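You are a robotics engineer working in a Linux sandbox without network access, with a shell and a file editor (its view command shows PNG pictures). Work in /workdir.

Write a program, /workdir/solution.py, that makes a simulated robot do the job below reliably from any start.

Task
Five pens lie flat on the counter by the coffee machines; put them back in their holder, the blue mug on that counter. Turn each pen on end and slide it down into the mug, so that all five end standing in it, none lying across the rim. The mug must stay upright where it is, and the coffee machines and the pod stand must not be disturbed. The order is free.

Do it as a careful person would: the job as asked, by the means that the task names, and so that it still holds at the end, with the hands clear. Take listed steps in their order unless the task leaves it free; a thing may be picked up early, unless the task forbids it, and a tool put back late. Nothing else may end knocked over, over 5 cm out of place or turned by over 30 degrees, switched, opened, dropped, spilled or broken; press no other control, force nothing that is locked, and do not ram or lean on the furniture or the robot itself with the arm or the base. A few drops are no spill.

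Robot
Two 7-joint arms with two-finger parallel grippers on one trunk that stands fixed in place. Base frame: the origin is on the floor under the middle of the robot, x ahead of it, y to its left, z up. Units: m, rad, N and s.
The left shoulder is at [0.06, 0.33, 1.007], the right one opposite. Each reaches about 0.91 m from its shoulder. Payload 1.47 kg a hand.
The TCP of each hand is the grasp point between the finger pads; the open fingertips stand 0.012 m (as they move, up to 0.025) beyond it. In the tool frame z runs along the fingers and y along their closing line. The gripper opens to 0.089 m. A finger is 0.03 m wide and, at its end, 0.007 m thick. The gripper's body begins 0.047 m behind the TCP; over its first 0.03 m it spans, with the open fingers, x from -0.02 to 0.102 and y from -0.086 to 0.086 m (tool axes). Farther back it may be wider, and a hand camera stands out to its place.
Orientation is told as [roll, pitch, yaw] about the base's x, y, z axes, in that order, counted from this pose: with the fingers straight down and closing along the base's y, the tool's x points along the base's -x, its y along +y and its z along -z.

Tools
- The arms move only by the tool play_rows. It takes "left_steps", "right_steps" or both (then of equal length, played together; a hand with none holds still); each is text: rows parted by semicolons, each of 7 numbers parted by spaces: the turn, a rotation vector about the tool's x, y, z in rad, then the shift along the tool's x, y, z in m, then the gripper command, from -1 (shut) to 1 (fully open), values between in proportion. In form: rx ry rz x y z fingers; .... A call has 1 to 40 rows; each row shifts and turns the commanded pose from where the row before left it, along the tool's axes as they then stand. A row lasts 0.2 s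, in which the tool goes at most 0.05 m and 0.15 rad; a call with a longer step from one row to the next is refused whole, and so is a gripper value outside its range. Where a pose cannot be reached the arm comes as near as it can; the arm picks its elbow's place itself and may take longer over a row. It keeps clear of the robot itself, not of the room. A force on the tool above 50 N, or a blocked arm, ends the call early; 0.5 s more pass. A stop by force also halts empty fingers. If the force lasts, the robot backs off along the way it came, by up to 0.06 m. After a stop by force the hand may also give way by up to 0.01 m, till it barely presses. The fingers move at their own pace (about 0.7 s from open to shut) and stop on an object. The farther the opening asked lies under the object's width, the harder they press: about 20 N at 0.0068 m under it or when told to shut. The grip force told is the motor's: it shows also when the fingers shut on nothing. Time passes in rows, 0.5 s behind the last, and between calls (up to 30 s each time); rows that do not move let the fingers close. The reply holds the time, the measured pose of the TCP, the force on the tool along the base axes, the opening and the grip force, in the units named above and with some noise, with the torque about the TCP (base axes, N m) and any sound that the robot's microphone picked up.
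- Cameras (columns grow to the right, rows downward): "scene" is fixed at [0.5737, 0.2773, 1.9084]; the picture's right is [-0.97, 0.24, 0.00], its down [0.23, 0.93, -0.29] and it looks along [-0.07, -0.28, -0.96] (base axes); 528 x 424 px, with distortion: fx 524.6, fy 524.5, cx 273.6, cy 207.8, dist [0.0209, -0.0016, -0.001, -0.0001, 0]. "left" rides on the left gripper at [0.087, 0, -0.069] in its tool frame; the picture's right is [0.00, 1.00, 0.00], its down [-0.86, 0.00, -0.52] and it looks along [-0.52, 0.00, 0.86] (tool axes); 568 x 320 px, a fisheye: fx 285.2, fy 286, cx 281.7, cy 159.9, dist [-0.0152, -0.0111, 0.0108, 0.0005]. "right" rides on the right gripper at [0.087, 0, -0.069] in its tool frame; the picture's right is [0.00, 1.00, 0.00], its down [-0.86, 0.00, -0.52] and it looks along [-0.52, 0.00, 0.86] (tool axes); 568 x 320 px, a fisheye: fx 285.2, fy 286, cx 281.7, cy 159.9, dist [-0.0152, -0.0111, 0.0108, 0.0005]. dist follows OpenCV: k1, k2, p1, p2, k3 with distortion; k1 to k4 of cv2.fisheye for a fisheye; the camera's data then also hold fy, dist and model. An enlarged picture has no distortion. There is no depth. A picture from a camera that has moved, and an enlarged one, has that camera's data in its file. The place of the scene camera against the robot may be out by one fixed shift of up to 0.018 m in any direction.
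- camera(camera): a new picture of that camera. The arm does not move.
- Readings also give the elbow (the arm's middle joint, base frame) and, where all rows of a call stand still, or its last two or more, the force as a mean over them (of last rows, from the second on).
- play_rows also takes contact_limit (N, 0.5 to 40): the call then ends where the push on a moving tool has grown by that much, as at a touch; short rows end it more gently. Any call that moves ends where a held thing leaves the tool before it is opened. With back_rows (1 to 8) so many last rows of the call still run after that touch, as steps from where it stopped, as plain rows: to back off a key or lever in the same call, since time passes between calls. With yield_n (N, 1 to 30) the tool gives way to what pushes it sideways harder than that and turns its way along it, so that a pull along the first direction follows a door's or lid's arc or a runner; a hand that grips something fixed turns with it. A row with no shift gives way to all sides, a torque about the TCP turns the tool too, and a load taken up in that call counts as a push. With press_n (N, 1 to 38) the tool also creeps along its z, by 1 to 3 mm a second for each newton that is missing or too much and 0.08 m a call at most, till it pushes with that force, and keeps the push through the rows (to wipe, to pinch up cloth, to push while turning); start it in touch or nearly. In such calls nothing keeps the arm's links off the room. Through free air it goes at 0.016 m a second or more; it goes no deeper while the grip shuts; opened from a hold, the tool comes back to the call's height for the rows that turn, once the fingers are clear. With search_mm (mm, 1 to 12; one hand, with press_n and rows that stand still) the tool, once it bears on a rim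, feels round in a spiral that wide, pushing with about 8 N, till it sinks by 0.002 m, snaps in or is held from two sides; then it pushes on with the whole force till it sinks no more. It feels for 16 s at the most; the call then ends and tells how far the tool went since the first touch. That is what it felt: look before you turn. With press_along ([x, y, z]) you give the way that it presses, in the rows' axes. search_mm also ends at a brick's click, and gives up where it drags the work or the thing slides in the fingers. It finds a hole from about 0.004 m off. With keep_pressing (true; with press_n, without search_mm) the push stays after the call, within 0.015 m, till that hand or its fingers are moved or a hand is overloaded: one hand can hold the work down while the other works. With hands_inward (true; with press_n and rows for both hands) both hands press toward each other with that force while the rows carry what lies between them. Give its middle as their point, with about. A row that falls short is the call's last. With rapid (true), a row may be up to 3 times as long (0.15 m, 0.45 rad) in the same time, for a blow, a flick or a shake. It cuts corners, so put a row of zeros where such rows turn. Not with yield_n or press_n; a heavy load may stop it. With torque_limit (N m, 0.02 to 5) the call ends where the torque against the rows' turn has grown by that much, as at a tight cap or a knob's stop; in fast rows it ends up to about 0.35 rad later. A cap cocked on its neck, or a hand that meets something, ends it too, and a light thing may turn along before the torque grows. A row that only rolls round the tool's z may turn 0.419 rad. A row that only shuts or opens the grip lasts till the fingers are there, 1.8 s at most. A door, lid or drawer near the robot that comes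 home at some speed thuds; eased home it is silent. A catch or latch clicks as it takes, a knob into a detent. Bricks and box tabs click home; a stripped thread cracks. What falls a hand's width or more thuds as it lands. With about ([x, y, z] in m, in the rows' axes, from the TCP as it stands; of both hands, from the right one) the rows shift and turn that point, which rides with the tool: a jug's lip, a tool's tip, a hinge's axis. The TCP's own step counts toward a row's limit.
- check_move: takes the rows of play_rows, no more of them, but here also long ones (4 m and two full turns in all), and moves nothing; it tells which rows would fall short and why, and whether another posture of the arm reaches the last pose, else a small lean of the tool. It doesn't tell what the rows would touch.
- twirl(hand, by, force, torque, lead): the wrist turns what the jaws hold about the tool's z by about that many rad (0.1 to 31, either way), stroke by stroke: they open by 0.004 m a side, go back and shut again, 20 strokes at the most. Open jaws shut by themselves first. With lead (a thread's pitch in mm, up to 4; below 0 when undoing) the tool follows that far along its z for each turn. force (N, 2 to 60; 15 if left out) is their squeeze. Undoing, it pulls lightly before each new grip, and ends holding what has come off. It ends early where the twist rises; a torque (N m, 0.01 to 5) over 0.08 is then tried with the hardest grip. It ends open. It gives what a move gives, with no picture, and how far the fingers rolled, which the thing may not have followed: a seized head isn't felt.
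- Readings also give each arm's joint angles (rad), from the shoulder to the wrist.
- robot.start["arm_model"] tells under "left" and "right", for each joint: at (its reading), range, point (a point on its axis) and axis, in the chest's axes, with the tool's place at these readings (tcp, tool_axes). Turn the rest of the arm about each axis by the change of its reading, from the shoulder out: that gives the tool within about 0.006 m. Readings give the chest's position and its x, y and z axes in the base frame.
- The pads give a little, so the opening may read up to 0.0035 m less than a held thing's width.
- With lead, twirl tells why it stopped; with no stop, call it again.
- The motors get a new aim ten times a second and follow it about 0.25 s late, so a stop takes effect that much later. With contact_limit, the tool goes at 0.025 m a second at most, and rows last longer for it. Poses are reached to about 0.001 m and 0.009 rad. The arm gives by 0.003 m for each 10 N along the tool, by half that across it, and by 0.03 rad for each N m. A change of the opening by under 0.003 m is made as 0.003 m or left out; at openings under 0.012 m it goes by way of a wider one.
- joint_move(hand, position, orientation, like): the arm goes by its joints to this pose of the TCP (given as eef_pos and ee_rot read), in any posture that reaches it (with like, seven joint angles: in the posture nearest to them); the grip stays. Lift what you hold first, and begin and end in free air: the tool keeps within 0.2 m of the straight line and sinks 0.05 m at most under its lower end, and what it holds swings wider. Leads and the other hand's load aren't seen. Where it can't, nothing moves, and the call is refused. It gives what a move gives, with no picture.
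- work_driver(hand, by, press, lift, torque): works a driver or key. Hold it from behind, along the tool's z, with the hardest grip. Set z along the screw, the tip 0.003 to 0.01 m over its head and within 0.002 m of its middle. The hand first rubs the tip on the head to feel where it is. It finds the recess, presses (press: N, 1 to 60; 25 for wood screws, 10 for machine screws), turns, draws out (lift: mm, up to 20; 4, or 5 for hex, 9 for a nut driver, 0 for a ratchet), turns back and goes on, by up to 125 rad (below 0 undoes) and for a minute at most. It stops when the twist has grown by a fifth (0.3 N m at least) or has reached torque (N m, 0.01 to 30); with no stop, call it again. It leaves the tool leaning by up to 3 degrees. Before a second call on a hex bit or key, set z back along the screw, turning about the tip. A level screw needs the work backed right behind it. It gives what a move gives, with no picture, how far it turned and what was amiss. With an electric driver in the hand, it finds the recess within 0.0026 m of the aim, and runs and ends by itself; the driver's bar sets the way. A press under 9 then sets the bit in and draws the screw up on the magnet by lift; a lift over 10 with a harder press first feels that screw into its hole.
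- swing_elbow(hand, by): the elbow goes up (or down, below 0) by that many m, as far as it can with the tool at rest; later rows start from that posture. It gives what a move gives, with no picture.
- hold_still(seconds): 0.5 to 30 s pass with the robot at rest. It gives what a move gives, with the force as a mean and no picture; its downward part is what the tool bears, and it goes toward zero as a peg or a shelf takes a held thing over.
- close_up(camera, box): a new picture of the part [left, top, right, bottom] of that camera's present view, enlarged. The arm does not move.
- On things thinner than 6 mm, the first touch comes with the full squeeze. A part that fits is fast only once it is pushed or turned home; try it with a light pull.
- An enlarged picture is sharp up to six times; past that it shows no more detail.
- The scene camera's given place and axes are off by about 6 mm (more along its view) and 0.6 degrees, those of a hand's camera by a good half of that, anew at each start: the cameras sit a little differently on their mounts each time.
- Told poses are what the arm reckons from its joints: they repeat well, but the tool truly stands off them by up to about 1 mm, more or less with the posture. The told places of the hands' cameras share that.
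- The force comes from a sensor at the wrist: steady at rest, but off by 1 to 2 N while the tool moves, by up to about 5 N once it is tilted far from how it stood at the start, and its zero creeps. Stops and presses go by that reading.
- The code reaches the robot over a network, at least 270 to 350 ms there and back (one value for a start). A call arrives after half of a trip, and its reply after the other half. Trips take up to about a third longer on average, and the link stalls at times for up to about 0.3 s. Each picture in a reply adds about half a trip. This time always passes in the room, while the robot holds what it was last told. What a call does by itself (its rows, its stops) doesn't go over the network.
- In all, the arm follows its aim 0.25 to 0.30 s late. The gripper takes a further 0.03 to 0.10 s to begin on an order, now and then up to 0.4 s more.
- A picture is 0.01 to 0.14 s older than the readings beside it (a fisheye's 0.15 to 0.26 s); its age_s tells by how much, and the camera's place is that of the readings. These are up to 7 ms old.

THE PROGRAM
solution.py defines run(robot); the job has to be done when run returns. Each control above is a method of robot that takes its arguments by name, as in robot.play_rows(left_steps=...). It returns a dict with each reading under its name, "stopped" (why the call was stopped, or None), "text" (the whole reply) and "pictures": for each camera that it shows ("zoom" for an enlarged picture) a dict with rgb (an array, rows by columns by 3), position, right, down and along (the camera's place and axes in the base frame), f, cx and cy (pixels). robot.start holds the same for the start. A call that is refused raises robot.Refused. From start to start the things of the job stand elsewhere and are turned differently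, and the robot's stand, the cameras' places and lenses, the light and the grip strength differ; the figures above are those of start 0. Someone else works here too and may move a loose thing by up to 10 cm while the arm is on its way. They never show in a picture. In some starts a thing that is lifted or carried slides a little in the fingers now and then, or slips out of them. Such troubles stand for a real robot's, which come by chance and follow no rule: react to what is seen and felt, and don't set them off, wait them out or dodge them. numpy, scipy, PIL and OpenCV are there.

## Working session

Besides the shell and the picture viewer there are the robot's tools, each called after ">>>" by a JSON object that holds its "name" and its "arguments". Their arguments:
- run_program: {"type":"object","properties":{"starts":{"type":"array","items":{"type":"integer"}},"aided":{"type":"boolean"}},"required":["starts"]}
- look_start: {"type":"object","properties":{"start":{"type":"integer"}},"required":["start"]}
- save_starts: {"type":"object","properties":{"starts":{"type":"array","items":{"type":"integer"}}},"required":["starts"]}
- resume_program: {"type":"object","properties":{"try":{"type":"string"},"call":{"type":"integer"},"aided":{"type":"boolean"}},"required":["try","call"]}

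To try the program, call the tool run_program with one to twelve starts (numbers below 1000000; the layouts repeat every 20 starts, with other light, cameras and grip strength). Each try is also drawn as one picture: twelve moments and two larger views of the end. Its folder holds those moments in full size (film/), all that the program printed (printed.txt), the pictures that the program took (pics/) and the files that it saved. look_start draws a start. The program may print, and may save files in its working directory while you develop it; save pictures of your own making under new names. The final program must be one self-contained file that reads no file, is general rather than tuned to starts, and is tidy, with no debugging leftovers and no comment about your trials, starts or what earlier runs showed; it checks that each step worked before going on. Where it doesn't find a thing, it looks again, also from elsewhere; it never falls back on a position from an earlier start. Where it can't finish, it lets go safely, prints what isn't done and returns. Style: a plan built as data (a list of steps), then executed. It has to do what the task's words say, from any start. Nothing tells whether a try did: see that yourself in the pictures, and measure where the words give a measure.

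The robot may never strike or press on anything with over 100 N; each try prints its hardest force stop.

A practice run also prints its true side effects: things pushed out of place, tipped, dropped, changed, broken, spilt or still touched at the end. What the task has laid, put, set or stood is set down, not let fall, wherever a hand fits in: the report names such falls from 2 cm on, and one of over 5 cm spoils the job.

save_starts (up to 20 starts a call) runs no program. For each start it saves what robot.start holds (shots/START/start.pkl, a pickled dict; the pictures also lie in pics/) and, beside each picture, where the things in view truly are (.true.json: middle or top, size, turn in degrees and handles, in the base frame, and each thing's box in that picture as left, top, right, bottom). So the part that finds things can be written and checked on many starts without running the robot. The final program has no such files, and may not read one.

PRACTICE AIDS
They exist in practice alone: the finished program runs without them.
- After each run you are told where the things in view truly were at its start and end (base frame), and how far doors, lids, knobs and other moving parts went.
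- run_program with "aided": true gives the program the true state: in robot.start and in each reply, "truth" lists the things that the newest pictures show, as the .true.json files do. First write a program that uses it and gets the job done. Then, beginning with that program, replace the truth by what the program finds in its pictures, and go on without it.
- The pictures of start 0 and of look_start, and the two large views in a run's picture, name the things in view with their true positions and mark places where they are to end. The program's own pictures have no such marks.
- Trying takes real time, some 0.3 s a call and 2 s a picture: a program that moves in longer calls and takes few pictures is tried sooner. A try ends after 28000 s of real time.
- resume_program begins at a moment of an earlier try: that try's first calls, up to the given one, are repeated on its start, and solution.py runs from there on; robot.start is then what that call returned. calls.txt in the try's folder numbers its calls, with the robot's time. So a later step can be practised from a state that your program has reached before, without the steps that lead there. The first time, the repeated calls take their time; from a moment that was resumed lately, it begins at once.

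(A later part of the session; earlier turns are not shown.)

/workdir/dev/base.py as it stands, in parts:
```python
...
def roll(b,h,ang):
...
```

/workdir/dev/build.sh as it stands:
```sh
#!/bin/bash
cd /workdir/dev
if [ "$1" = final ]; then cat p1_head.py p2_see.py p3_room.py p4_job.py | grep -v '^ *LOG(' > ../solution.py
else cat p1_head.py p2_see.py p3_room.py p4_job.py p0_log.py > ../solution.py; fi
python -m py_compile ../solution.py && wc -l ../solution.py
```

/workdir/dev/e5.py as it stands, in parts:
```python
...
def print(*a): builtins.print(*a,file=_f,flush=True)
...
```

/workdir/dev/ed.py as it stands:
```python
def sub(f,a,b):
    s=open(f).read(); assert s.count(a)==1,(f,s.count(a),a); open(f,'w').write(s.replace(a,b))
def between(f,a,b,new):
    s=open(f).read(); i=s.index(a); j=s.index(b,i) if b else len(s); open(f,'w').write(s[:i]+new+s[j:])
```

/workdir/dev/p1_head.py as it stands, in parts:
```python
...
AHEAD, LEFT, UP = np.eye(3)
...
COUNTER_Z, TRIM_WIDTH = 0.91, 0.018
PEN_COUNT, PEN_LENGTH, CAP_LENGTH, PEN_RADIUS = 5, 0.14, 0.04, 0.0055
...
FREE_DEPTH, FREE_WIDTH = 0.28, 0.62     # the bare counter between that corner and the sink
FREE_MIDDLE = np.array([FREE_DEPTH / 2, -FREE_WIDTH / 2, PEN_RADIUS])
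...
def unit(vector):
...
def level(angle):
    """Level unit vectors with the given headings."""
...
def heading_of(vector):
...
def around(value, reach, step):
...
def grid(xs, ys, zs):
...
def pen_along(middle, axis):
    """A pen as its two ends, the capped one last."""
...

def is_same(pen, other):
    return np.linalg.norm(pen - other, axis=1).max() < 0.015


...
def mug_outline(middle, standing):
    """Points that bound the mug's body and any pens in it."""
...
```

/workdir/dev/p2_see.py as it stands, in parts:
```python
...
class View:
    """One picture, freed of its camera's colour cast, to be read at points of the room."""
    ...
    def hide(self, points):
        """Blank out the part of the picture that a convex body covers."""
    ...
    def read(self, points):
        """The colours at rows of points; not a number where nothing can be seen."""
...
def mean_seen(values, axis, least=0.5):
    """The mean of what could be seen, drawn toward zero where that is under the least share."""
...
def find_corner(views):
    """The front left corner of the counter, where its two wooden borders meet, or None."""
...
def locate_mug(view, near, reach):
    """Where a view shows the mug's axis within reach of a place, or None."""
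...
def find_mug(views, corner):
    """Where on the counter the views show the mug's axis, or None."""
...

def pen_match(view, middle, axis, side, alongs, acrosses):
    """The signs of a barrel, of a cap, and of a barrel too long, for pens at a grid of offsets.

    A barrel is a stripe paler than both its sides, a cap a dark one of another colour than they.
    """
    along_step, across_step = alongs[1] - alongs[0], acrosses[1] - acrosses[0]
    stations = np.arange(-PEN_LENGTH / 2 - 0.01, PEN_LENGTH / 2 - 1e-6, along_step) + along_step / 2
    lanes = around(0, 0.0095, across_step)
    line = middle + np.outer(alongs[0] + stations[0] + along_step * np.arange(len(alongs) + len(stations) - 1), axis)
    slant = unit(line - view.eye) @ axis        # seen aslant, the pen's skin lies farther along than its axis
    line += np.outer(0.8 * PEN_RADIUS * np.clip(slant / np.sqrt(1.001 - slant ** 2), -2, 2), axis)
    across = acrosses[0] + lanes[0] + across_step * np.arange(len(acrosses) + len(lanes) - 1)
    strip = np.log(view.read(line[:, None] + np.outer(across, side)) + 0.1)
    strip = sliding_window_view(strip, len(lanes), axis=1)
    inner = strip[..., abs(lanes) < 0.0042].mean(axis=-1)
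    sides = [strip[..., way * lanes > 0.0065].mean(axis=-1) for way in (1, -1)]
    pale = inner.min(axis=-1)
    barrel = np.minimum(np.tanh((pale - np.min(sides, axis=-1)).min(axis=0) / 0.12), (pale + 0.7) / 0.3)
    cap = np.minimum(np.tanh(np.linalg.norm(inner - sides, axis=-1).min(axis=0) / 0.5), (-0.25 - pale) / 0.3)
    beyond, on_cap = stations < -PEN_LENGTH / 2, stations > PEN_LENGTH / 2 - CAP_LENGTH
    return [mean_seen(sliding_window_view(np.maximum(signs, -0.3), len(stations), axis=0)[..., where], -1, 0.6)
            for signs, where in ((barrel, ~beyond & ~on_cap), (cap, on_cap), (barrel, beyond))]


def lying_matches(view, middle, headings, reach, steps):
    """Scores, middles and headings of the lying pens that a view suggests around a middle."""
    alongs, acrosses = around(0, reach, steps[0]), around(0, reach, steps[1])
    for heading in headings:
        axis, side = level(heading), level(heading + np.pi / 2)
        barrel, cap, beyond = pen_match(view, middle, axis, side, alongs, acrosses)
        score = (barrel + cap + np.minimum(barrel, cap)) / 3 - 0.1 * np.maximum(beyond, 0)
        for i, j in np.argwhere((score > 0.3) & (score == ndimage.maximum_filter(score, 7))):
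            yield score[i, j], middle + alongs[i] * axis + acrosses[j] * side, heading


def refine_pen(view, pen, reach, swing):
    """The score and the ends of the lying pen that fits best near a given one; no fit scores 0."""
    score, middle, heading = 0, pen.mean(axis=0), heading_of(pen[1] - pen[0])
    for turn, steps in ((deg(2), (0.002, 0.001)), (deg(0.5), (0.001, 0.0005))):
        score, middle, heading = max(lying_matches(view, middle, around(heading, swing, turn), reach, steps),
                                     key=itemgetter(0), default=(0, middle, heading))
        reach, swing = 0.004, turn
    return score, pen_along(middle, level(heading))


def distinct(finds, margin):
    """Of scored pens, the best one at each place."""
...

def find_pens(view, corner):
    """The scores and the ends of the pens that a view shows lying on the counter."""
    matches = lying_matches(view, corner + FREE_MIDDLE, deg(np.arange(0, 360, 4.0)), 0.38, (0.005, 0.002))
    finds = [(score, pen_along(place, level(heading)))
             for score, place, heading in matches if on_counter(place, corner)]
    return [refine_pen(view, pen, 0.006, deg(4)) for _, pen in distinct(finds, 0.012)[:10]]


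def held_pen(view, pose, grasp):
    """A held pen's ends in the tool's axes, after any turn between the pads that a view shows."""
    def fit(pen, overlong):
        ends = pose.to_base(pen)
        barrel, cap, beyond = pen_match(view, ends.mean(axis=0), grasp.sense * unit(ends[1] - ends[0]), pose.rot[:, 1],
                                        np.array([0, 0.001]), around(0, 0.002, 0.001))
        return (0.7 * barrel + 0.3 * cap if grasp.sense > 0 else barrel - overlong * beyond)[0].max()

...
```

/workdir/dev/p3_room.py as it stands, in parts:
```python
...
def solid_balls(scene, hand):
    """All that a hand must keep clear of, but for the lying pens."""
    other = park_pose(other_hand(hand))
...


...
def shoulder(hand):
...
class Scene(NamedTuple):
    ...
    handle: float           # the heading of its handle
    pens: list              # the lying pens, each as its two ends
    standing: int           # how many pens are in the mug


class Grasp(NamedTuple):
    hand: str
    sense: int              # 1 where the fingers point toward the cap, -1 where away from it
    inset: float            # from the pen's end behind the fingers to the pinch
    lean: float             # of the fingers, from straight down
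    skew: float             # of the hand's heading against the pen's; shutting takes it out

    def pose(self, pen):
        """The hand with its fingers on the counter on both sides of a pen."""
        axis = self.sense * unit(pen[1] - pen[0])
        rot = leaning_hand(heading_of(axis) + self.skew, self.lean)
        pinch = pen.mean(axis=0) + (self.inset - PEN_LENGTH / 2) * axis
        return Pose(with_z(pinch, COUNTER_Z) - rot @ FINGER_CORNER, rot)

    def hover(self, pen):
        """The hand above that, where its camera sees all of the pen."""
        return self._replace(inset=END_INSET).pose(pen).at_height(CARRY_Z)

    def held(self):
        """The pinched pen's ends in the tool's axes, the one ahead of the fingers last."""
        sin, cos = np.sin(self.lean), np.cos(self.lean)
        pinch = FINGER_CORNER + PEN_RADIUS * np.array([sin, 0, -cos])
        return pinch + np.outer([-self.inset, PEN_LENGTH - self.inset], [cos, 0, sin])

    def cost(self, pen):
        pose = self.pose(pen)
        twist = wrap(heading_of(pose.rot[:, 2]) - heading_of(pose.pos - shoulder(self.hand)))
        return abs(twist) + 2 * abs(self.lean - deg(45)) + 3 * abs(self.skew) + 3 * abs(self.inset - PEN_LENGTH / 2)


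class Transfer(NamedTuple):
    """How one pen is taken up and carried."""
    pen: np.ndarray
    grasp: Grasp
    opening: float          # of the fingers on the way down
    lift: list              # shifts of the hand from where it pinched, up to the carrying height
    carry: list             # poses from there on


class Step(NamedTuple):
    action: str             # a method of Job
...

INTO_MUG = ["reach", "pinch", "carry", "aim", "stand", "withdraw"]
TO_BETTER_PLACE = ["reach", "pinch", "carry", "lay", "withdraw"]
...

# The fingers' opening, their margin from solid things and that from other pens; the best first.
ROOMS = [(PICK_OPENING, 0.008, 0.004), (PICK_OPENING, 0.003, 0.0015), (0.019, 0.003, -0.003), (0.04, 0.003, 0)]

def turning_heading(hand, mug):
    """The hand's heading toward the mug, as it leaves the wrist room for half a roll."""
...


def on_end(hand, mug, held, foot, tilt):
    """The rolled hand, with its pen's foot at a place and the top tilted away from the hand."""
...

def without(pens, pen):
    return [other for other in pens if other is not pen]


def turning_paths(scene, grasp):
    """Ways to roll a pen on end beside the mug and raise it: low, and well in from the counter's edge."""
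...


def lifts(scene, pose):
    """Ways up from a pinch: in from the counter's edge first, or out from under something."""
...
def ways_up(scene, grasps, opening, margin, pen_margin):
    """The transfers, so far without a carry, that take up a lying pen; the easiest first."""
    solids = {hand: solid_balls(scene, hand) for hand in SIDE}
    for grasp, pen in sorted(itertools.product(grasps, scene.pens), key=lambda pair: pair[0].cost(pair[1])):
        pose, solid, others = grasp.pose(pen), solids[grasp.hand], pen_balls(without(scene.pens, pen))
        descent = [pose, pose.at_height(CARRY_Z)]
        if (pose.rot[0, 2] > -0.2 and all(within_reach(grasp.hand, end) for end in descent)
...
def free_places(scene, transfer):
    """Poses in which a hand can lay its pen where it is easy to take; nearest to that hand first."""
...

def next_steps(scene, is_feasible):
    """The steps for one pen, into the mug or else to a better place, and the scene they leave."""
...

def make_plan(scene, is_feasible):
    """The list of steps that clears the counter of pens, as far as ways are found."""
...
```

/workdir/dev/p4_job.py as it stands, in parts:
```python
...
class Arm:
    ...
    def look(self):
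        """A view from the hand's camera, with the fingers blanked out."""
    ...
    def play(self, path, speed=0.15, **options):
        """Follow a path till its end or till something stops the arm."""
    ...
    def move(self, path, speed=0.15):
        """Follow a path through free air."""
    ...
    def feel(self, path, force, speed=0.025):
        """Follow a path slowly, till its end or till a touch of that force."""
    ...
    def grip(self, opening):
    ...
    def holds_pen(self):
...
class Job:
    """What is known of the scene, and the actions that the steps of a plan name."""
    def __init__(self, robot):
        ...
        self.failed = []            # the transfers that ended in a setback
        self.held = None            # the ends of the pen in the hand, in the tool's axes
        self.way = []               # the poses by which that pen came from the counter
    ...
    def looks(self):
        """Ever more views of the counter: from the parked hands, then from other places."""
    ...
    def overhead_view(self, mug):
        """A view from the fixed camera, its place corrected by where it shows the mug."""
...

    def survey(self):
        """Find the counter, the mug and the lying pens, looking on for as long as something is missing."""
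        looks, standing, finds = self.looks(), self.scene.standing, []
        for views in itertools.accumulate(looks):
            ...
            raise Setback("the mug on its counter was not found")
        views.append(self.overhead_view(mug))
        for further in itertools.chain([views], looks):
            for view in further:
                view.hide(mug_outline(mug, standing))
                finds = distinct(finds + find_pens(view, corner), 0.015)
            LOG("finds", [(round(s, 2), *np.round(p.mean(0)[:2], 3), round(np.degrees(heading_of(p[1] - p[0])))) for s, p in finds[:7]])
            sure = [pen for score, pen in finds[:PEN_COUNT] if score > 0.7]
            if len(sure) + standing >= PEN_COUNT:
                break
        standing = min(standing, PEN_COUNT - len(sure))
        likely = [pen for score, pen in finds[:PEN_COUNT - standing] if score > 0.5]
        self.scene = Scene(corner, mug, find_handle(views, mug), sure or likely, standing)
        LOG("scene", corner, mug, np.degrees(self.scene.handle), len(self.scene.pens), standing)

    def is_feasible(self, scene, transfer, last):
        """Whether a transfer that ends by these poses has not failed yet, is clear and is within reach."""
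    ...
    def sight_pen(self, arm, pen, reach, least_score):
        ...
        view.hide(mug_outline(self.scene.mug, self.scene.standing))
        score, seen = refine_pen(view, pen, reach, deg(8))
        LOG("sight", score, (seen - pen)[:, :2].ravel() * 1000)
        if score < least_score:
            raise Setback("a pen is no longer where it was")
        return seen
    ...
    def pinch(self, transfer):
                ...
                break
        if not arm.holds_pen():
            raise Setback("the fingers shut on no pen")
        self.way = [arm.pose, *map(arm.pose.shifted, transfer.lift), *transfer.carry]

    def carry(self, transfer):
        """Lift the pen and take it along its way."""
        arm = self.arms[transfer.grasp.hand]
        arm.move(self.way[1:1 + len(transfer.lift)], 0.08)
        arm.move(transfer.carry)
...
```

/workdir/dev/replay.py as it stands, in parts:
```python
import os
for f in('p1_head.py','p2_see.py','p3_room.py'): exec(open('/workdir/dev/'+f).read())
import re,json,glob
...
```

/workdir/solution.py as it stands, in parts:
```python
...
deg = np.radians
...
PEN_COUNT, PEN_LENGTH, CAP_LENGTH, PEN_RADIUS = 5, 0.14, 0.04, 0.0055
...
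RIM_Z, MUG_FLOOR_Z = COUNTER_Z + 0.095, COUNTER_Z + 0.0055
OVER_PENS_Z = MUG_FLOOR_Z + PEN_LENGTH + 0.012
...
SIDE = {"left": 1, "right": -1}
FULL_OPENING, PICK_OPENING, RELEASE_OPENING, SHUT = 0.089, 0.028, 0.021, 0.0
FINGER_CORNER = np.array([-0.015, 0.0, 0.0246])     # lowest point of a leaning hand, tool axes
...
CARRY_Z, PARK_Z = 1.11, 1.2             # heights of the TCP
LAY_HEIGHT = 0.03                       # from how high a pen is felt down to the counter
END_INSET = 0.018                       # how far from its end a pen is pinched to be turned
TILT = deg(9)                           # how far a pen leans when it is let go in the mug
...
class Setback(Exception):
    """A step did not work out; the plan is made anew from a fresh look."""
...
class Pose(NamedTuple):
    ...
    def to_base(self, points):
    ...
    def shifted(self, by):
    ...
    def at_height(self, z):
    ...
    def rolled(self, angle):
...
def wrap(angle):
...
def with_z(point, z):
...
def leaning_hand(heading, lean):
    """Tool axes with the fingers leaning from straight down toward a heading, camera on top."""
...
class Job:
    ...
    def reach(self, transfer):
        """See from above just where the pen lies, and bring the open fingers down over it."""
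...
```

View /workdir/m0.png

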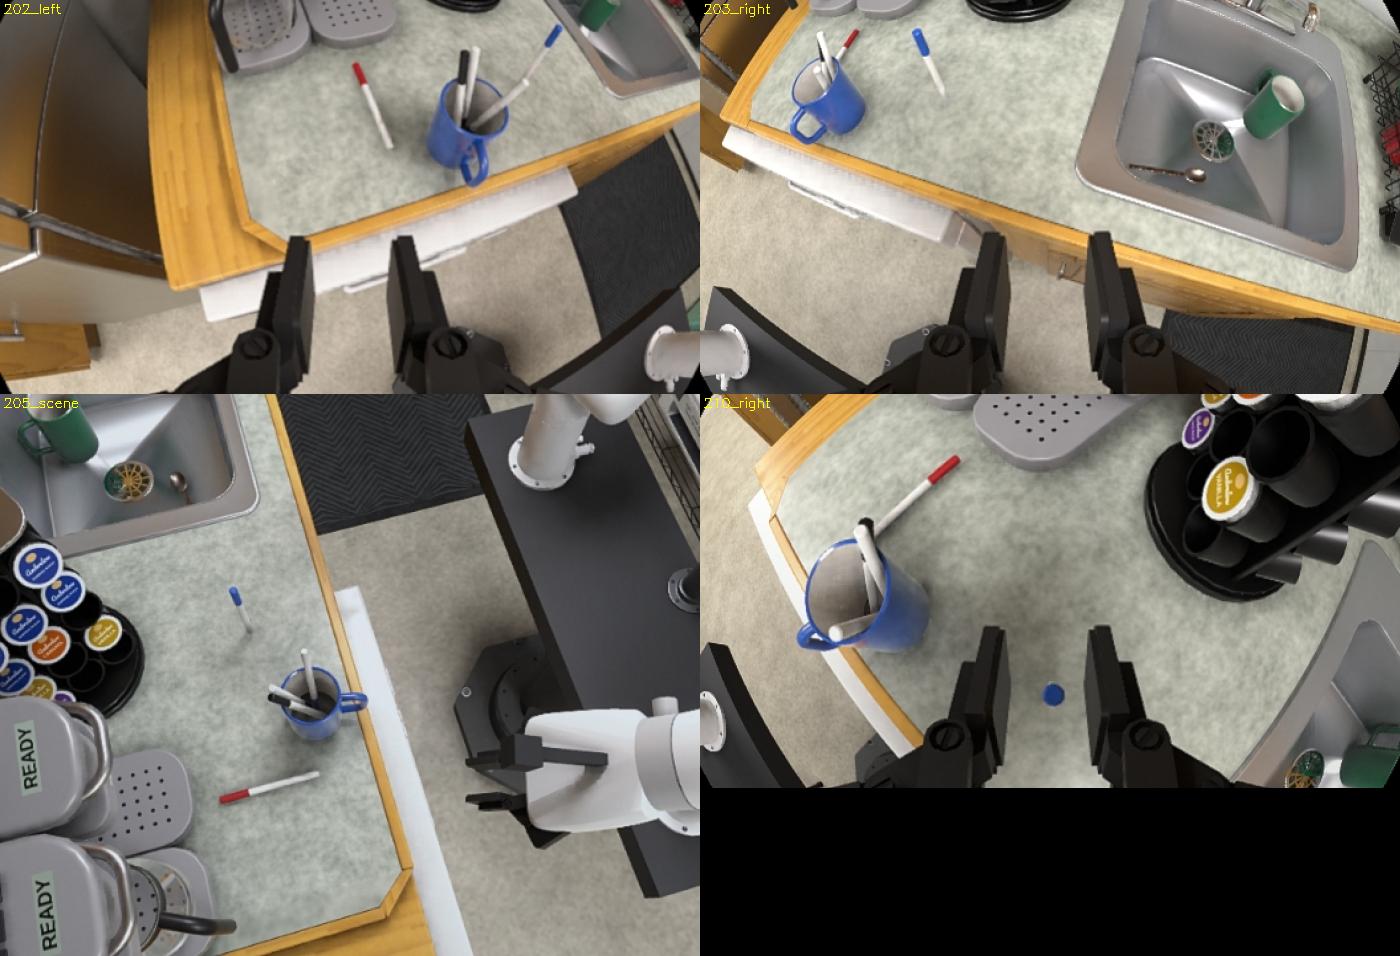

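```bash
cd /workdir/dev; cp ../solution.py sol_014.py; for f in p1_head p2_see p3_room p4_job; do cp $f.py bak014_$f.py; done; cat inject.py; python - <<'E'
exec(open('ed.py').read())
# ---- p1
sub('p1_head.py','''def is_same(pen, other):''','''def is_upright(pen):
    return abs(pen[1][2] - pen[0][2]) > PEN_LENGTH / 2


def is_same(pen, other):''')
# ---- p2
between('p2_see.py','def pen_match(','def lying_matches','''def stripe_signs(inner, sides):
    """The signs of a barrel and of a cap, from the log colours in a stripe and on both its sides.

    A barrel is a stripe paler than both its sides, a cap a dark one of another colour than they.
    """
    pale = inner.min(axis=-1)
    barrel = np.minimum(np.tanh((pale - np.min(sides, axis=-1)).min(axis=0) / 0.12), (pale + 0.7) / 0.3)
    cap = np.minimum(np.tanh(np.linalg.norm(inner - sides, axis=-1).min(axis=0) / 0.5), (-0.25 - pale) / 0.3)
    return np.maximum([barrel, cap], -0.3)


def pen_score(barrel, cap):
    return (barrel + cap + np.minimum(barrel, cap)) / 3


def pen_match(view, middle, axis, side, alongs, acrosses):
    """The signs of a barrel, of a cap, and of a barrel too long, for pens at a grid of offsets."""
    along_step, across_step = alongs[1] - alongs[0], acrosses[1] - acrosses[0]
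    stations = np.arange(-PEN_LENGTH / 2 - 0.01, PEN_LENGTH / 2 - 1e-6, along_step) + along_step / 2
    lanes = around(0, 0.0095, across_step)
    line = middle + np.outer(alongs[0] + stations[0] + along_step * np.arange(len(alongs) + len(stations) - 1), axis)
    slant = unit(line - view.eye) @ axis        # seen aslant, the pen's skin lies farther along than its axis
    line += np.outer(0.8 * PEN_RADIUS * np.clip(slant / np.sqrt(1.001 - slant ** 2), -2, 2), axis)
    across = acrosses[0] + lanes[0] + across_step * np.arange(len(acrosses) + len(lanes) - 1)
    strip = np.log(view.read(line[:, None] + np.outer(across, side)) + 0.1)
    strip = sliding_window_view(strip, len(lanes), axis=1)
    barrel, cap = stripe_signs(strip[..., abs(lanes) < 0.0042].mean(axis=-1),
                               [strip[..., way * lanes > 0.0065].mean(axis=-1) for way in (1, -1)])
    beyond, on_cap = stations < -PEN_LENGTH / 2, stations > PEN_LENGTH / 2 - CAP_LENGTH
    return [mean_seen(sliding_window_view(signs, len(stations), axis=0)[..., where], -1, 0.6)
            for signs, where in ((barrel, ~beyond & ~on_cap), (cap, on_cap), (barrel, beyond))]


''')
sub('p2_see.py','score = (barrel + cap + np.minimum(barrel, cap)) / 3 - 0.1','score = pen_score(barrel, cap) - 0.1')
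sub('p2_see.py','def refine_pen(','def refine_lying(')
sub('p2_see.py','def find_pens(','def find_lying(')
sub('p2_see.py','[refine_pen(view','[refine_lying(view')
sub('p2_see.py','''def held_pen(''','''def upright_match(view, feet):
    """The scores of a pen on end at each of these places, cap down and cap up."""
    heights = np.arange(0.002, PEN_LENGTH, 0.004)
    facing = heading_of(view.eye - feet)[:, None]
    skin = feet[:, None] + 0.8 * PEN_RADIUS * level(facing) + np.outer(heights, UP)
    inner, *sides = (np.mean([np.log(view.read(skin + lane * level(facing + np.pi / 2)) + 0.1) for lane in lanes], 0)
                     for lanes in ((-0.003, 0, 0.003), [0.008], [-0.008]))
    barrel, cap = stripe_signs(inner, sides)
    return np.array([pen_score(mean_seen(barrel[:, ~on_cap], 1, 0.6), mean_seen(cap[:, on_cap], 1, 0.6))
                     for on_cap in (heights < CAP_LENGTH, heights > PEN_LENGTH - CAP_LENGTH)])


def locate_upright(views, near, reach, step):
    """The score and the ends of the pen on end that two views, or the only one, agree on best."""
    feet = grid(around(near[0], reach[0], step), around(near[1], reach[1], step), [COUNTER_Z])
    scores = np.sort([upright_match(view, feet) for view in views], axis=0)[-2:].min(axis=0)
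    cap_up, best = np.unravel_index(scores.argmax(), scores.shape)
    return scores.max(), pen_along(feet[best] + PEN_LENGTH / 2 * UP, UP if cap_up else -UP)


def held_pen(''')
E
cat > t_up.py <<'E'
for f in('p1_head.py','p2_see.py','p3_room.py'): exec(open(f).read())
import json,time
def LOG(*a): pass
def load(f,eye=(0,0,0)):
    cam=json.load(open(f[:-3]+'json')); cam['rgb']=cv2.imread(f)[:,:,::-1]; return View(cam,eye)
d='../runs/014_start119/pics/'
vs=[load(d+n+'.png') for n in('202_left','203_right','205_scene')]
corner=find_corner(vs[:2]); mug=find_mug(vs[:2],corner); print(corner,mug)
vs[2]=load(d+'205_scene.png',mug-locate_mug(vs[2],mug,0.04))
for v in vs: v.hide(mug_outline(mug,3))
t=time.time(); print(locate_upright(vs,corner+FREE_MIDDLE,(FREE_DEPTH/2,FREE_WIDTH/2),0.003),time.time()-t)
for v in vs:
    print(locate_upright([v],(0.661,-0.065),(0.02,0.02),0.001),locate_upright([v],corner+FREE_MIDDLE,(FREE_DEPTH/2,FREE_WIDTH/2),0.003))
E
python t_up.py
```

```text
_n = dict(aim=0, stand=0, plan=0, lay=0)
_aim, _stand, _plan, _lay = Job.aim, Job.stand, Job.plan, Job.lay
def aim(self, t):
    _n['aim'] += 1
    _aim(self, t)
    if _n['aim'] in (2, 5): raise Setback('INJECTED at the rim')
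def plan(self):
    _n['plan'] += 1
    if _n['plan'] > 3:
        ROOMS[:] = [(0.019, 0.003, -0.003), (PICK_OPENING, 0.003, 0.0015)]
        return _plan(self)
    keep = TURNING_GRASPS[:], SHIFTING_GRASPS[:]
    lean, skew, inset = [(55, 45, 0.13), (15, 0, 0.01), (30, 30, 0.07)][_n['plan'] - 1]
    TURNING_GRASPS[:] = []
    SHIFTING_GRASPS[:] = [g for g in keep[1] if np.isclose(g.lean, deg(lean)) and np.isclose(abs(g.skew), deg(skew)) and g.inset == inset]
    steps = next_steps(self.scene, self.is_feasible)
    TURNING_GRASPS[:], SHIFTING_GRASPS[:] = keep
    LOG('INJECT plan', len(steps[0]))
    return steps[0] + [Step('check', steps[1])]
Job.aim, Job.plan = aim, plan
[0.526 0.36  0.91 ] [0.60075 0.0885  0.     ]
(np.float64(0.5139708466697157), array([[ 0.66 , -0.064,  0.91 ],
       [ 0.66 , -0.064,  1.05 ]])) 0.8515210151672363
(np.float64(0.5273706565300623), array([[ 0.66 , -0.065,  0.91 ],
       [ 0.66 , -0.065,  1.05 ]])) (np.float64(0.5139708466697157), array([[ 0.66 , -0.064,  0.91 ],
       [ 0.66 , -0.064,  1.05 ]]))
(np.float64(0.801993191242218), array([[ 0.669, -0.056,  0.91 ],
       [ 0.669, -0.056,  1.05 ]])) (np.float64(0.7965840299924215), array([[ 0.666, -0.058,  0.91 ],
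       [ 0.666, -0.058,  1.05 ]]))
(np.float64(0.30880077214290697), array([[ 0.662, -0.068,  0.91 ],
       [ 0.662, -0.068,  1.05 ]])) (np.float64(0.5447972615559896), array([[ 0.534, -0.223,  0.91 ],
       [ 0.534, -0.223,  1.05 ]]))
```

```bash
cd /workdir/dev; python - <<'E'
exec(open('ed.py').read())
# ---- p3
sub('p3_room.py','''    """All that a hand must keep clear of, but for the lying pens."""''','''    """All that a hand must keep clear of, but for the pens on the counter."""''')
sub('p3_room.py','''    pens: list              # the lying pens, each as its two ends''','''    pens: list              # the pens on the counter, each as its two ends''')
between('p3_room.py','class Grasp(','class Transfer(','''class Grasp(NamedTuple):
    """A way to take a lying pen."""
    hand: str
    sense: int              # 1 where the fingers point toward the cap, -1 where away from it
    inset: float            # from the pen's end behind the fingers to the pinch
    lean: float             # of the fingers, from straight down
    skew: float             # of the hand's heading against the pen's; shutting takes it out
    bite: float = PEN_RADIUS    # how far the fingers reach past the pen's axis

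    def suits(self, pen):
        return not is_upright(pen)

    def pose(self, pen):
        """The hand with its fingers on the counter on both sides of a pen."""
        axis = self.sense * unit(pen[1] - pen[0])
        rot = leaning_hand(heading_of(axis) + self.skew, self.lean)
        pinch = pen.mean(axis=0) + (self.inset - PEN_LENGTH / 2) * axis
        return Pose(with_z(pinch, COUNTER_Z) - rot @ FINGER_CORNER, rot)

    def hover(self, pen):
        """The hand above that, where its camera sees all of the pen."""
        return self._replace(inset=END_INSET).pose(pen).at_height(CARRY_Z)

    def held(self):
        """The pinched pen's ends in the tool's axes, the one ahead of the fingers last."""
        sin, cos = np.sin(self.lean), np.cos(self.lean)
        pinch = FINGER_CORNER + self.bite * np.array([sin, 0, -cos])
        return pinch + np.outer([-self.inset, PEN_LENGTH - self.inset], [cos, 0, sin])

    def carries(self, scene, pen):
        """Ways to roll the pen on end beside the mug and raise it: low, and well in from the counter's edge."""
        side = SIDE[self.hand]
        for depth, beside in itertools.product((0.14, 0.11, 0.08), (0.15, 0.18)):
            spot = scene.corner[0] + depth, scene.mug[1] + beside * side
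            low, high = (on_end(self.hand, scene.mug, self.held(), with_z(spot, z), 0)
                         for z in (COUNTER_Z + 0.03, OVER_PENS_Z))
            yield [low.rolled(-side * np.pi), low.rolled(-side * np.pi / 2), low, high]

    def cost(self, pen):
        pose = self.pose(pen)
        twist = wrap(heading_of(pose.rot[:, 2]) - heading_of(pose.pos - shoulder(self.hand)))
        return abs(twist) + 2 * abs(self.lean - deg(45)) + 3 * abs(self.skew) + 3 * abs(self.inset - PEN_LENGTH / 2)


class UprightGrasp(Grasp):
    """A way to take a pen that has come to stand on the counter: with the hand rolled beforehand."""

    def suits(self, pen):
        return is_upright(pen) and self.sense * (pen[0][2] - pen[1][2]) > 0

    def pose(self, pen):
        foot = with_z(pen[0], COUNTER_Z)
        return on_end(self.hand, foot, self.held(), foot, 0, self.skew)

    def hover(self, pen):
        pose = self.pose(pen).at_height(CARRY_Z)
        return pose.shifted(-0.1 * level(heading_of(pose.rot[:, 2]))).rolled(-SIDE[self.hand] * np.pi / 2)

    def carries(self, scene, pen):
        yield [on_end(self.hand, scene.mug, self.held(), with_z(pen[0], OVER_PENS_Z), 0)]

    def cost(self, pen):
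        return abs(self.skew) - SIDE[self.hand] * pen[0][1]


''')
between('p3_room.py','INTO_MUG =','# The fingers\' opening','''UPRIGHT_GRASPS = [UprightGrasp(hand, sense, END_INSET, deg(45), skew, 2 * PEN_RADIUS)
                  for hand, sense, skew in itertools.product(SIDE, (1, -1), deg([0, 15, -15, 30, -30]))]
TURNING_GRASPS = [Grasp(*choice) for choice in itertools.product(
    SIDE, (1, -1), [END_INSET], deg([45, 40, 50]), deg([0, 15, -15, 30, -30]))]
SHIFTING_GRASPS = [Grasp(*choice) for choice in itertools.product(
    SIDE, (1, -1), (0.01, 0.03, 0.05, 0.07, 0.095, 0.12, 0.13),
    deg([45, 55, 30, 15]), deg([0, 15, -15, 30, -30, 45, -45]))]

# Grasps, and the actions that go with them.
INTO_MUG = [(UPRIGHT_GRASPS, ["reach", "clasp", "carry", "aim", "stand", "withdraw"]),
            (TURNING_GRASPS, ["reach", "pinch", "carry", "aim", "stand", "withdraw"])]
TO_BETTER_PLACE = SHIFTING_GRASPS, ["reach", "pinch", "carry", "lay", "withdraw"]

''')
between('p3_room.py','def turning_heading(','def without(','''def on_end(hand, goal, held, foot, tilt, skew=0):
    """The rolled hand, with its pen's foot at a place and the top tilted away from the hand.

    The hand heads toward a goal in such a way as leaves the wrist room for half a roll.
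    """
    axis = held[1] - held[0]
    heading = heading_of(goal - shoulder(hand)) + SIDE[hand] * deg(15) + skew
    rot = leaning_hand(heading, np.pi / 2 - tilt - np.arctan2(axis[2], axis[0])) * (-1, -1, 1)
    return Pose(foot - rot @ held[1], rot)


''')
between('p3_room.py','def turning_paths(','def lifts(','')
sub('p3_room.py','''that take up a lying pen; the easiest first."""''','''that take up a pen; the easiest first."""''')
sub('p3_room.py','''    for grasp, pen in sorted(itertools.product(grasps, scene.pens), key=lambda pair: pair[0].cost(pair[1])):
''','''    pairs = [(grasp, pen) for grasp in grasps for pen in scene.pens if grasp.suits(pen)]
    for grasp, pen in sorted(pairs, key=lambda pair: pair[0].cost(pair[1])):
''')
sub('p3_room.py','descent = [pose, pose.at_height(CARRY_Z)]','descent = [pose, pose.at_height(CARRY_Z), grasp.hover(pen)]')
between('p3_room.py','def next_steps(','def make_plan(','''def ways_into_mug(scene, room):
    """Ways to bring one pen into the mug: the actions, the transfer, its last poses and the scene after it."""
    for grasps, actions in INTO_MUG:
        for transfer in ways_up(scene, grasps, *room):
            grasp = transfer.grasp
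            entry = [on_end(grasp.hand, scene.mug, grasp.held(), with_z(scene.mug, z), tilt)
                     for z, tilt in ((OVER_PENS_Z, 0), (RIM_Z, TILT), (MUG_FLOOR_Z, TILT))]
            after = scene._replace(pens=without(scene.pens, transfer.pen), standing=scene.standing + 1)
            for carry in grasp.carries(scene, transfer.pen):
                yield actions, transfer._replace(carry=carry), entry, after


def ways_to_better_place(scene, room):
    """The same for laying one pen where it is easier to take."""
    grasps, actions = TO_BETTER_PLACE
    for transfer in ways_up(scene, grasps, *room):
        for place, pen in itertools.islice(free_places(scene, transfer), 1):
            carry = [place.at_height(CARRY_Z), place.shifted(LAY_HEIGHT * UP)]
            after = scene._replace(pens=without(scene.pens, transfer.pen) + [pen])
            yield actions, transfer._replace(carry=carry), [place], after


def next_steps(scene, is_feasible):
    """The steps for one pen, into the mug or else to a better place, and the scene they leave."""
    for room, ways in itertools.product(ROOMS, (ways_into_mug, ways_to_better_place)):
        for actions, transfer, last, after in ways(scene, room):
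            if is_feasible(scene, transfer, last):
                return [Step(action, transfer) for action in actions], after
    return [], scene


''')
# ---- p4
sub('p4_job.py','''        self.held = None  ''','''        self.doubted = []           # the pens that a closer look did not bear out
        self.held = None  ''')
between('p4_job.py','''        views.append(self.overhead_view(mug))''','''        self.scene = Scene(corner, mug, find''','''        views.append(self.overhead_view(mug))
        for further in itertools.chain([views], looks):
            for view in further:
                view.hide(mug_outline(mug, standing))
                finds = distinct(finds + find_lying(view, corner), 0.015)
                seen.append(view)
            LOG("finds", [(round(s, 2), *np.round(p.mean(0)[:2], 3), round(np.degrees(heading_of(p[1] - p[0])))) for s, p in finds[:7]])
            sure = self.trusted(finds[:PEN_COUNT], 0.7)
            if len(sure) + standing < PEN_COUNT:
                sure += self.trusted([find_upright(seen, corner)], 0.45)
            if len(sure) + standing >= PEN_COUNT:
                break
        standing = min(standing, PEN_COUNT - len(sure))
        likely = [pen for score, pen in finds[:PEN_COUNT - standing] if score > 0.5]
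''')
sub('p4_job.py','''        looks, standing, finds = self.looks(), self.scene.standing, []''','''        looks, standing, seen, finds = self.looks(), self.scene.standing, [], []''')
sub('p4_job.py','''    def survey(self):
        """Find the counter, the mug and the lying pens,''','''    def trusted(self, finds, least_score):
        return [pen for score, pen in finds
                if score > least_score and not any(is_same(pen, other) for other in self.doubted)]

    def survey(self):
        """Find the counter, the mug and the pens,''')
sub('p4_job.py','''        score, seen = refine_pen(view, pen, reach, deg(8))
''','''        score, seen = refine_upright(view, pen, reach) if is_upright(pen) else refine_lying(view, pen, reach, deg(8))
''')
sub('p4_job.py','''            raise Setback("a pen is no longer where it was")''','''            self.doubted.append(pen)
            raise Setback("a pen is not where it seemed to be")''')
sub('p4_job.py','''        if not arm.holds_pen():
            raise Setback("the fingers shut on no pen")
        self.way = [arm.pose, *map(arm.pose.shifted, transfer.lift), *transfer.carry]

    def carry(self, transfer):
        """Lift the pen and take it along its way."""
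        arm = self.arms[transfer.grasp.hand]
''','''
    def clasp(self, transfer):
        """Shut the fingers on a pen that stands on end."""
        arm = self.arms[transfer.grasp.hand]
        arm.move([arm.pose.at_height(transfer.grasp.pose(transfer.pen).pos[2])], 0.03)
        arm.grip(SHUT)

    def carry(self, transfer):
        """Lift the pen and take it along its way."""
        arm = self.arms[transfer.grasp.hand]
        if not arm.holds_pen():
            raise Setback("the fingers shut on no pen")
        self.way = [arm.pose, *map(arm.pose.shifted, transfer.lift), *transfer.carry]
''')
between('p2_see.py','def locate_upright(','def held_pen(','''def best_upright(feet, scores):
    cap_up, best = np.unravel_index(scores.argmax(), scores.shape)
    return scores.max(), pen_along(feet[best] + PEN_LENGTH / 2 * UP, UP if cap_up else -UP)


def refine_upright(view, pen, reach):
    """The score and the ends of the pen on end that fits best near a given one."""
    feet = grid(around(pen[0][0], reach, 0.001), around(pen[0][1], reach, 0.001), [COUNTER_Z])
    return best_upright(feet, upright_match(view, feet))


def find_upright(views, corner):
    """The score and the ends of the pen on end that two views agree on best; to one, a lying pen may look alike."""
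    feet = corner + grid(np.arange(0, FREE_DEPTH, 0.003), -np.arange(0, FREE_WIDTH, 0.003), [0])
    return best_upright(feet, np.sort([upright_match(view, feet) for view in views], axis=0)[-2])


''')
sub('p4_job.py','''            if len(sure) + standing < PEN_COUNT:
''','''            if len(sure) + standing < PEN_COUNT:
                LOG("upright", find_upright(seen, corner))
''')
E
cat > inject.py <<'E'

_carry = Job.carry
_n = dict(carry=0)
def carry(self, t):
    if len(t.carry) == 4:
        _n['carry'] += 1
    if len(t.carry) != 4 or _n['carry'] not in (1, 3, 4, 5):
        return _carry(self, t)
    arm = self.arms[t.grasp.hand]
    _carry(self, t._replace(carry=t.carry[:3]))
    held = held_pen(arm.look(), arm.pose, t.grasp)
    foot = arm.pose.to_base(held[1])
    arm.move([on_end(arm.hand, self.scene.mug, held, with_z(foot, COUNTER_Z + 0.02), 0)], 0.05)
    arm.feel([arm.pose.shifted(-0.03 * UP)], 2.5, 0.012)
    arm.play([arm.pose.shifted(0.002 * UP)])
    arm.grip(0.03)
    raise Setback('INJECTED upright')
Job.carry = carry
E
sed -i 's/turning_paths/XX/' t_plan.py; python t_plan.py | head -20; ./build.sh; cat inject.py >> ../solution.py; cat brief.sh
```

```text
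0 [ 0.724 -0.015] 150 0.2s 0 l y0.24 | r y-0.22 | l y0.18 | r y-0.16 | l y0.12 
1 [ 0.743 -0.004] -131 0.2s 0 l y0.24 | r y-0.22 | l y0.18 | r y-0.16 | l y0.12 
2 [0.627 0.071] -178 0.2s 0 l y0.29 | l y0.23 | r y-0.17 | r y-0.11 | l y0.17 S-15 
3 [ 0.583 -0.005] 72 0.3s 0 l y0.24 | r y-0.22 | l y0.18 | r y-0.16 | l y0.12 S-30 
4 [ 0.614 -0.055] 61 0.2s 0 r y-0.27 | l y0.19 | r y-0.21 | l y0.13 | l y0.07 L50 
5 [ 0.686 -0.073] 174 0.2s 0 r y-0.27 | l y0.19 | r y-0.21 | l y0.13 | l y0.07 
6 [ 0.62  -0.005] -108 0.4s 0 r y-0.27 | l y0.19 | r y-0.21 | l y0.13 | SHIFT l y0.07 in95 S-30 | l y0.17 
7 [0.606 0.046] -13 0.3s 0 l y0.29 | l y0.23 | r y-0.17 | r y-0.11 | l y0.17 S-15 
8 [0.638 0.002] 78 0.2s 0 l y0.24 | r y-0.22 | l y0.18 | l y0.12 | r y-0.16 
9 [ 0.561 -0.02 ] -36 0.4s 0 r y-0.27 | l y0.19 | r y-0.21 | l y0.13 | SHIFT l y0.07 in95 S-15 | l y0.17 
10 [0.582 0.005] -21 0.3s 0 l y0.24 | r y-0.22 | l y0.18 | r y-0.16 | l y0.12 S-30 
11 [0.634 0.02 ] -90 0.3s 0 l y0.24 | r y-0.22 | l y0.18 | r y-0.16 | l y0.12 S-15 
12 [ 0.697 -0.081] 89 0.3s 0 r y-0.27 | l y0.19 | r y-0.21 | l y0.13 | l y0.07 ccc
13 [0.621 0.036] -58 0.8s 0 l y0.24 | r y-0.22 | l y0.18 | r y-0.16 | SHIFT l y0.12 in30 S-30 | l y0.22 
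14 [ 0.701 -0.064] -177 0.3s 0 r y-0.27 | l y0.19 | r y-0.21 | l y0.13 | l y0.07 
15 [0.698 0.   ] 66 0.2s 0 l y0.24 | r y-0.22 | l y0.18 | l y0.12 | r y-0.16 
16 [0.603 0.059] 109 0.4s 0 l y0.29 | l y0.23 | r y-0.17 | r y-0.11 | SHIFT l y0.17 in95 S-15 | l y0.23 
17 [0.615 0.006] 169 0.3s 0 l y0.24 | r y-0.22 | l y0.18 | r y-0.16 | l y0.12 S-15 
18 [0.629 0.038] -67 0.4s 0 l y0.24 | r y-0.22 | l y0.18 | r y-0.16 | SHIFT l y0.12 in120 S-15 | l y0.22 
19 [0.601 0.087] 168 0.7s 0 l y0.29 | l y0.23 | r y-0.17 | r y-0.11 | SHIFT l y0.17 in120 S-15 | l y0.27 
1078 ../solution.py
for d in "$@"; do echo -n "== $d"; grep '^step REACH\|^gap\|^SETB\|^step LAY\|^aim\|^held\|^rise\|^sight' $d/log.txt | sed 's/stopped in row.*left the tool.*/LOST/; s/stopped in row.*/T/; s/step //; s/the .* arm did not get there//' | awk '/^sight/{printf " s%.2f",$2; next} /^rise/{printf " r%.1f",$2; next} /^held/{printf " h%.2f/%.0f,%.0f",$2,$3,$4; next} /^aim/{printf " a%s%s",$3,$4; next} /^gap/{printf " g%.0f",$4; next} /^REACH/{printf "\n%s%s %s L%s S%s %s%s",substr($2,1,1),$3,($4=="0.018"?"":$4),$5,$6,$7,$8; next} {printf " | %s",substr($0,1,45)}'; echo; done
```

>>> {"name": "run_program", "arguments": {"starts": [61,64,68], "aided": true}}

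```text
start 61: the program ran to its end; ended at 595 s after 244 calls; force stops 0; side effects: none; picture: runs/015_start61/film.png
truly, at the start (base frame, m): blue pen middle [0.735, 0.24, 0.915], turned 90.0 degrees; blue mug middle [0.73, -0.019, 0.958], turned -131.0 degrees; black pen middle [0.735, 0.18, 0.915], turned 90.0 degrees; red pen middle [0.735, 0.12, 0.915], turned 90.0 degrees; blue pen middle [0.625, -0.158, 0.915], turned -90.0 degrees; black pen middle [0.625, -0.218, 0.915], turned -90.0 degrees
truly, at the end (base frame, m): blue pen middle [0.751, -0.004, 0.976], turned 106.0 degrees; blue mug middle [0.73, -0.019, 0.958], turned -131.0 degrees; black pen middle [0.746, 0.003, 0.98], turned 72.0 degrees; red pen middle [0.749, -0.026, 0.984], turned -93.0 degrees; blue pen middle [0.753, 0.011, 0.982], turned 160.0 degrees; black pen middle [0.765, -0.008, 0.98], turned 82.0 degrees; dishwasher cancel key middle [0.524, 0.064, 0.826], slid to -0.0 (shut 0.0, open 0.002)
truly, parts that move: dishwasher cancel key slides from 0 (shut) to 2 (open) mm: -0 at the start, -0 to -0 on the way, -0 at the end; carafe brewer lid turns from 0 (shut) to 75 (open) degrees: -0 at the start, -0 to -0 on the way, -0 at the end; carafe brewer sixteen oz key slides from 0 (shut) to 2 (open) mm: -0 at the start, -0 to -0 on the way, -0 at the end; carafe brewer twelve oz key slides from 0 (shut) to 2 (open) mm: -0 at the start, -0 to -0 on the way, -0 at the end; carafe brewer twenty-two oz key slides from 0 (shut) to 2 (open) mm: -0 at the start, -0 to -0 on the way, -0 at the end; pod brewer six oz key slides from 0 (shut) to 2 (open) mm: -0 at the start, -0 to -0 on the way, -0 at the end; pod brewer lid turns from 0 (shut) to 75 (open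) degrees: -0 at the start, -0 to -0 on the way, -0 at the end; pod brewer eight oz key slides from 0 (shut) to 2 (open) mm: -0 at the start, -0 to -0 on the way, -0 at the end
Setback: INJECTED upright.
Setback: INJECTED upright.
Setback: INJECTED upright.
Setback: INJECTED upright.
All pens are in the mug.

start 64: the program ran to its end; ended at 633 s after 250 calls; force stops 0; side effects: none; picture: runs/015_start64/film.png
truly, at the start (base frame, m): blue pen middle [0.685, 0.19, 0.915], turned 90.0 degrees; blue mug middle [0.623, -0.038, 0.958], turned 61.0 degrees; black pen middle [0.685, 0.13, 0.915], turned 90.0 degrees; red pen middle [0.685, 0.07, 0.915], turned 90.0 degrees; blue pen middle [0.575, -0.208, 0.915], turned -90.0 degrees; black pen middle [0.575, -0.268, 0.915], turned -90.0 degrees; dishwasher start key middle [0.474, -0.056, 0.826], slid to -0.0 (shut 0.0, open 0.002)
truly, at the end (base frame, m): blue pen middle [0.615, -0.074, 0.986], turned 82.0 degrees; blue mug middle [0.623, -0.038, 0.958], turned 61.0 degrees; black pen middle [0.623, -0.058, 0.976], turned -106.0 degrees; red pen middle [0.623, -0.048, 0.979], turned -21.0 degrees; blue pen middle [0.64, -0.053, 0.984], turned -64.0 degrees; black pen middle [0.624, -0.072, 0.982], turned -60.0 degrees; morning roast coffee pod middle [0.848, -0.177, 1.208], turned -148.0 degrees; morning roast coffee pod middle [0.848, -0.177, 1.147], turned -149.0 degrees; dishwasher start key middle [0.474, -0.056, 0.826], slid to -0.0 (shut 0.0, open 0.002); decaf coffee pod middle [0.889, -0.243, 1.208], turned 32.0 degrees; vanilla coffee pod middle [0.848, -0.177, 1.024], turned -148.0 degrees
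truly, parts that move: dishwasher start key slides from 0 (shut) to 2 (open) mm: -0 at the start, -0 to -0 on the way, -0 at the end; dishwasher cancel key slides from 0 (shut) to 2 (open) mm: -0 at the start, -0 to -0 on the way, -0 at the end; pod carousel rack turns from 0 (shut) to 360 (open) degrees: -0 at the start, -0 to -0 on the way, -0 at the end; pod brewer ten oz key slides from 0 (shut) to 2 (open) mm: -0 at the start, -0 to -0 on the way, -0 at the end; pod brewer lid turns from 0 (shut) to 75 (open) degrees: -0 at the start, -0 to -0 on the way, -0 at the end; pod brewer eight oz key slides from 0 (shut) to 2 (open) mm: -0 at the start, -0 to -0 on the way, -0 at the end; pod brewer six oz key slides from 0 (shut) to 2 (open) mm: -0 at the start, -0 to -0 on the way, -0 at the end; carafe brewer lid turns from 0 (shut) to 75 (open) degrees: -0 at the start, -0 to -0 on the way, -0 at the end
Setback: INJECTED upright.
Setback: INJECTED upright.
Setback: INJECTED upright.
Setback: INJECTED upright.
Setback: things do not lie as planned.
All pens are in the mug.

start 68: the program ran to its end; ended at 504 s after 216 calls; force stops 0; side effects: none; picture: runs/015_start68/film.png
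truly, at the start (base frame, m): blue pen middle [0.685, 0.24, 0.915], turned 90.0 degrees; blue mug middle [0.642, 0.021, 0.958], turned 78.0 degrees; black pen middle [0.685, 0.18, 0.915], turned 90.0 degrees; red pen middle [0.685, 0.12, 0.915], turned 90.0 degrees; blue pen middle [0.575, -0.158, 0.915], turned -90.0 degrees; black pen middle [0.575, -0.218, 0.915], turned -90.0 degrees; dishwasher cancel key middle [0.474, 0.064, 0.826], slid to -0.0 (shut 0.0, open 0.002); dishwasher start key middle [0.474, -0.006, 0.826], slid to -0.0 (shut 0.0, open 0.002)
truly, at the end (base frame, m): blue pen middle [0.659, 0.009, 0.982], turned -109.0 degrees; blue mug middle [0.642, 0.021, 0.958], turned 78.0 degrees; black pen middle [0.647, -0.003, 0.976], turned -86.0 degrees; red pen middle [0.652, 0.02, 0.98], turned -127.0 degrees; blue pen middle [0.643, -0.018, 0.98], turned -56.0 degrees; black pen middle [0.66, -0.002, 0.984], turned 101.0 degrees; morning roast coffee pod middle [0.848, -0.126, 1.208], turned -148.0 degrees; morning roast coffee pod middle [0.848, -0.126, 1.147], turned -149.0 degrees; dishwasher cancel key middle [0.474, 0.064, 0.826], slid to -0.0 (shut 0.0, open 0.002); glass carafe middle [0.838, 0.249, 1.008], turned 155.0 degrees; decaf coffee pod middle [0.889, -0.192, 1.208], turned 32.0 degrees
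truly, parts that move: dishwasher cancel key slides from 0 (shut) to 2 (open) mm: -0 at the start, -0 to -0 on the way, -0 at the end; dishwasher start key slides from 0 (shut) to 2 (open) mm: -0 at the start, -0 to -0 on the way, -0 at the end; carafe brewer lid turns from 0 (shut) to 75 (open) degrees: -0 at the start, -0 to -0 on the way, -0 at the end; carafe brewer sixteen oz key slides from 0 (shut) to 2 (open) mm: -0 at the start, -0 to -0 on the way, -0 at the end; carafe brewer twelve oz key slides from 0 (shut) to 2 (open) mm: -0 at the start, -0 to -0 on the way, -0 at the end; carafe brewer twenty-two oz key slides from 0 (shut) to 2 (open) mm: -0 at the start, -0 to -0 on the way, -0 at the end; pod brewer six oz key slides from 0 (shut) to 2 (open) mm: -0 at the start, -0 to -0 on the way, -0 at the end; pod brewer lid turns from 0 (shut) to 75 (open) degrees: -0 at the start, -0 to -0 on the way, -0 at the end
Setback: INJECTED upright.
Setback: INJECTED upright.
Setback: INJECTED upright.
Setback: INJECTED upright.
All pens are in the mug.
```

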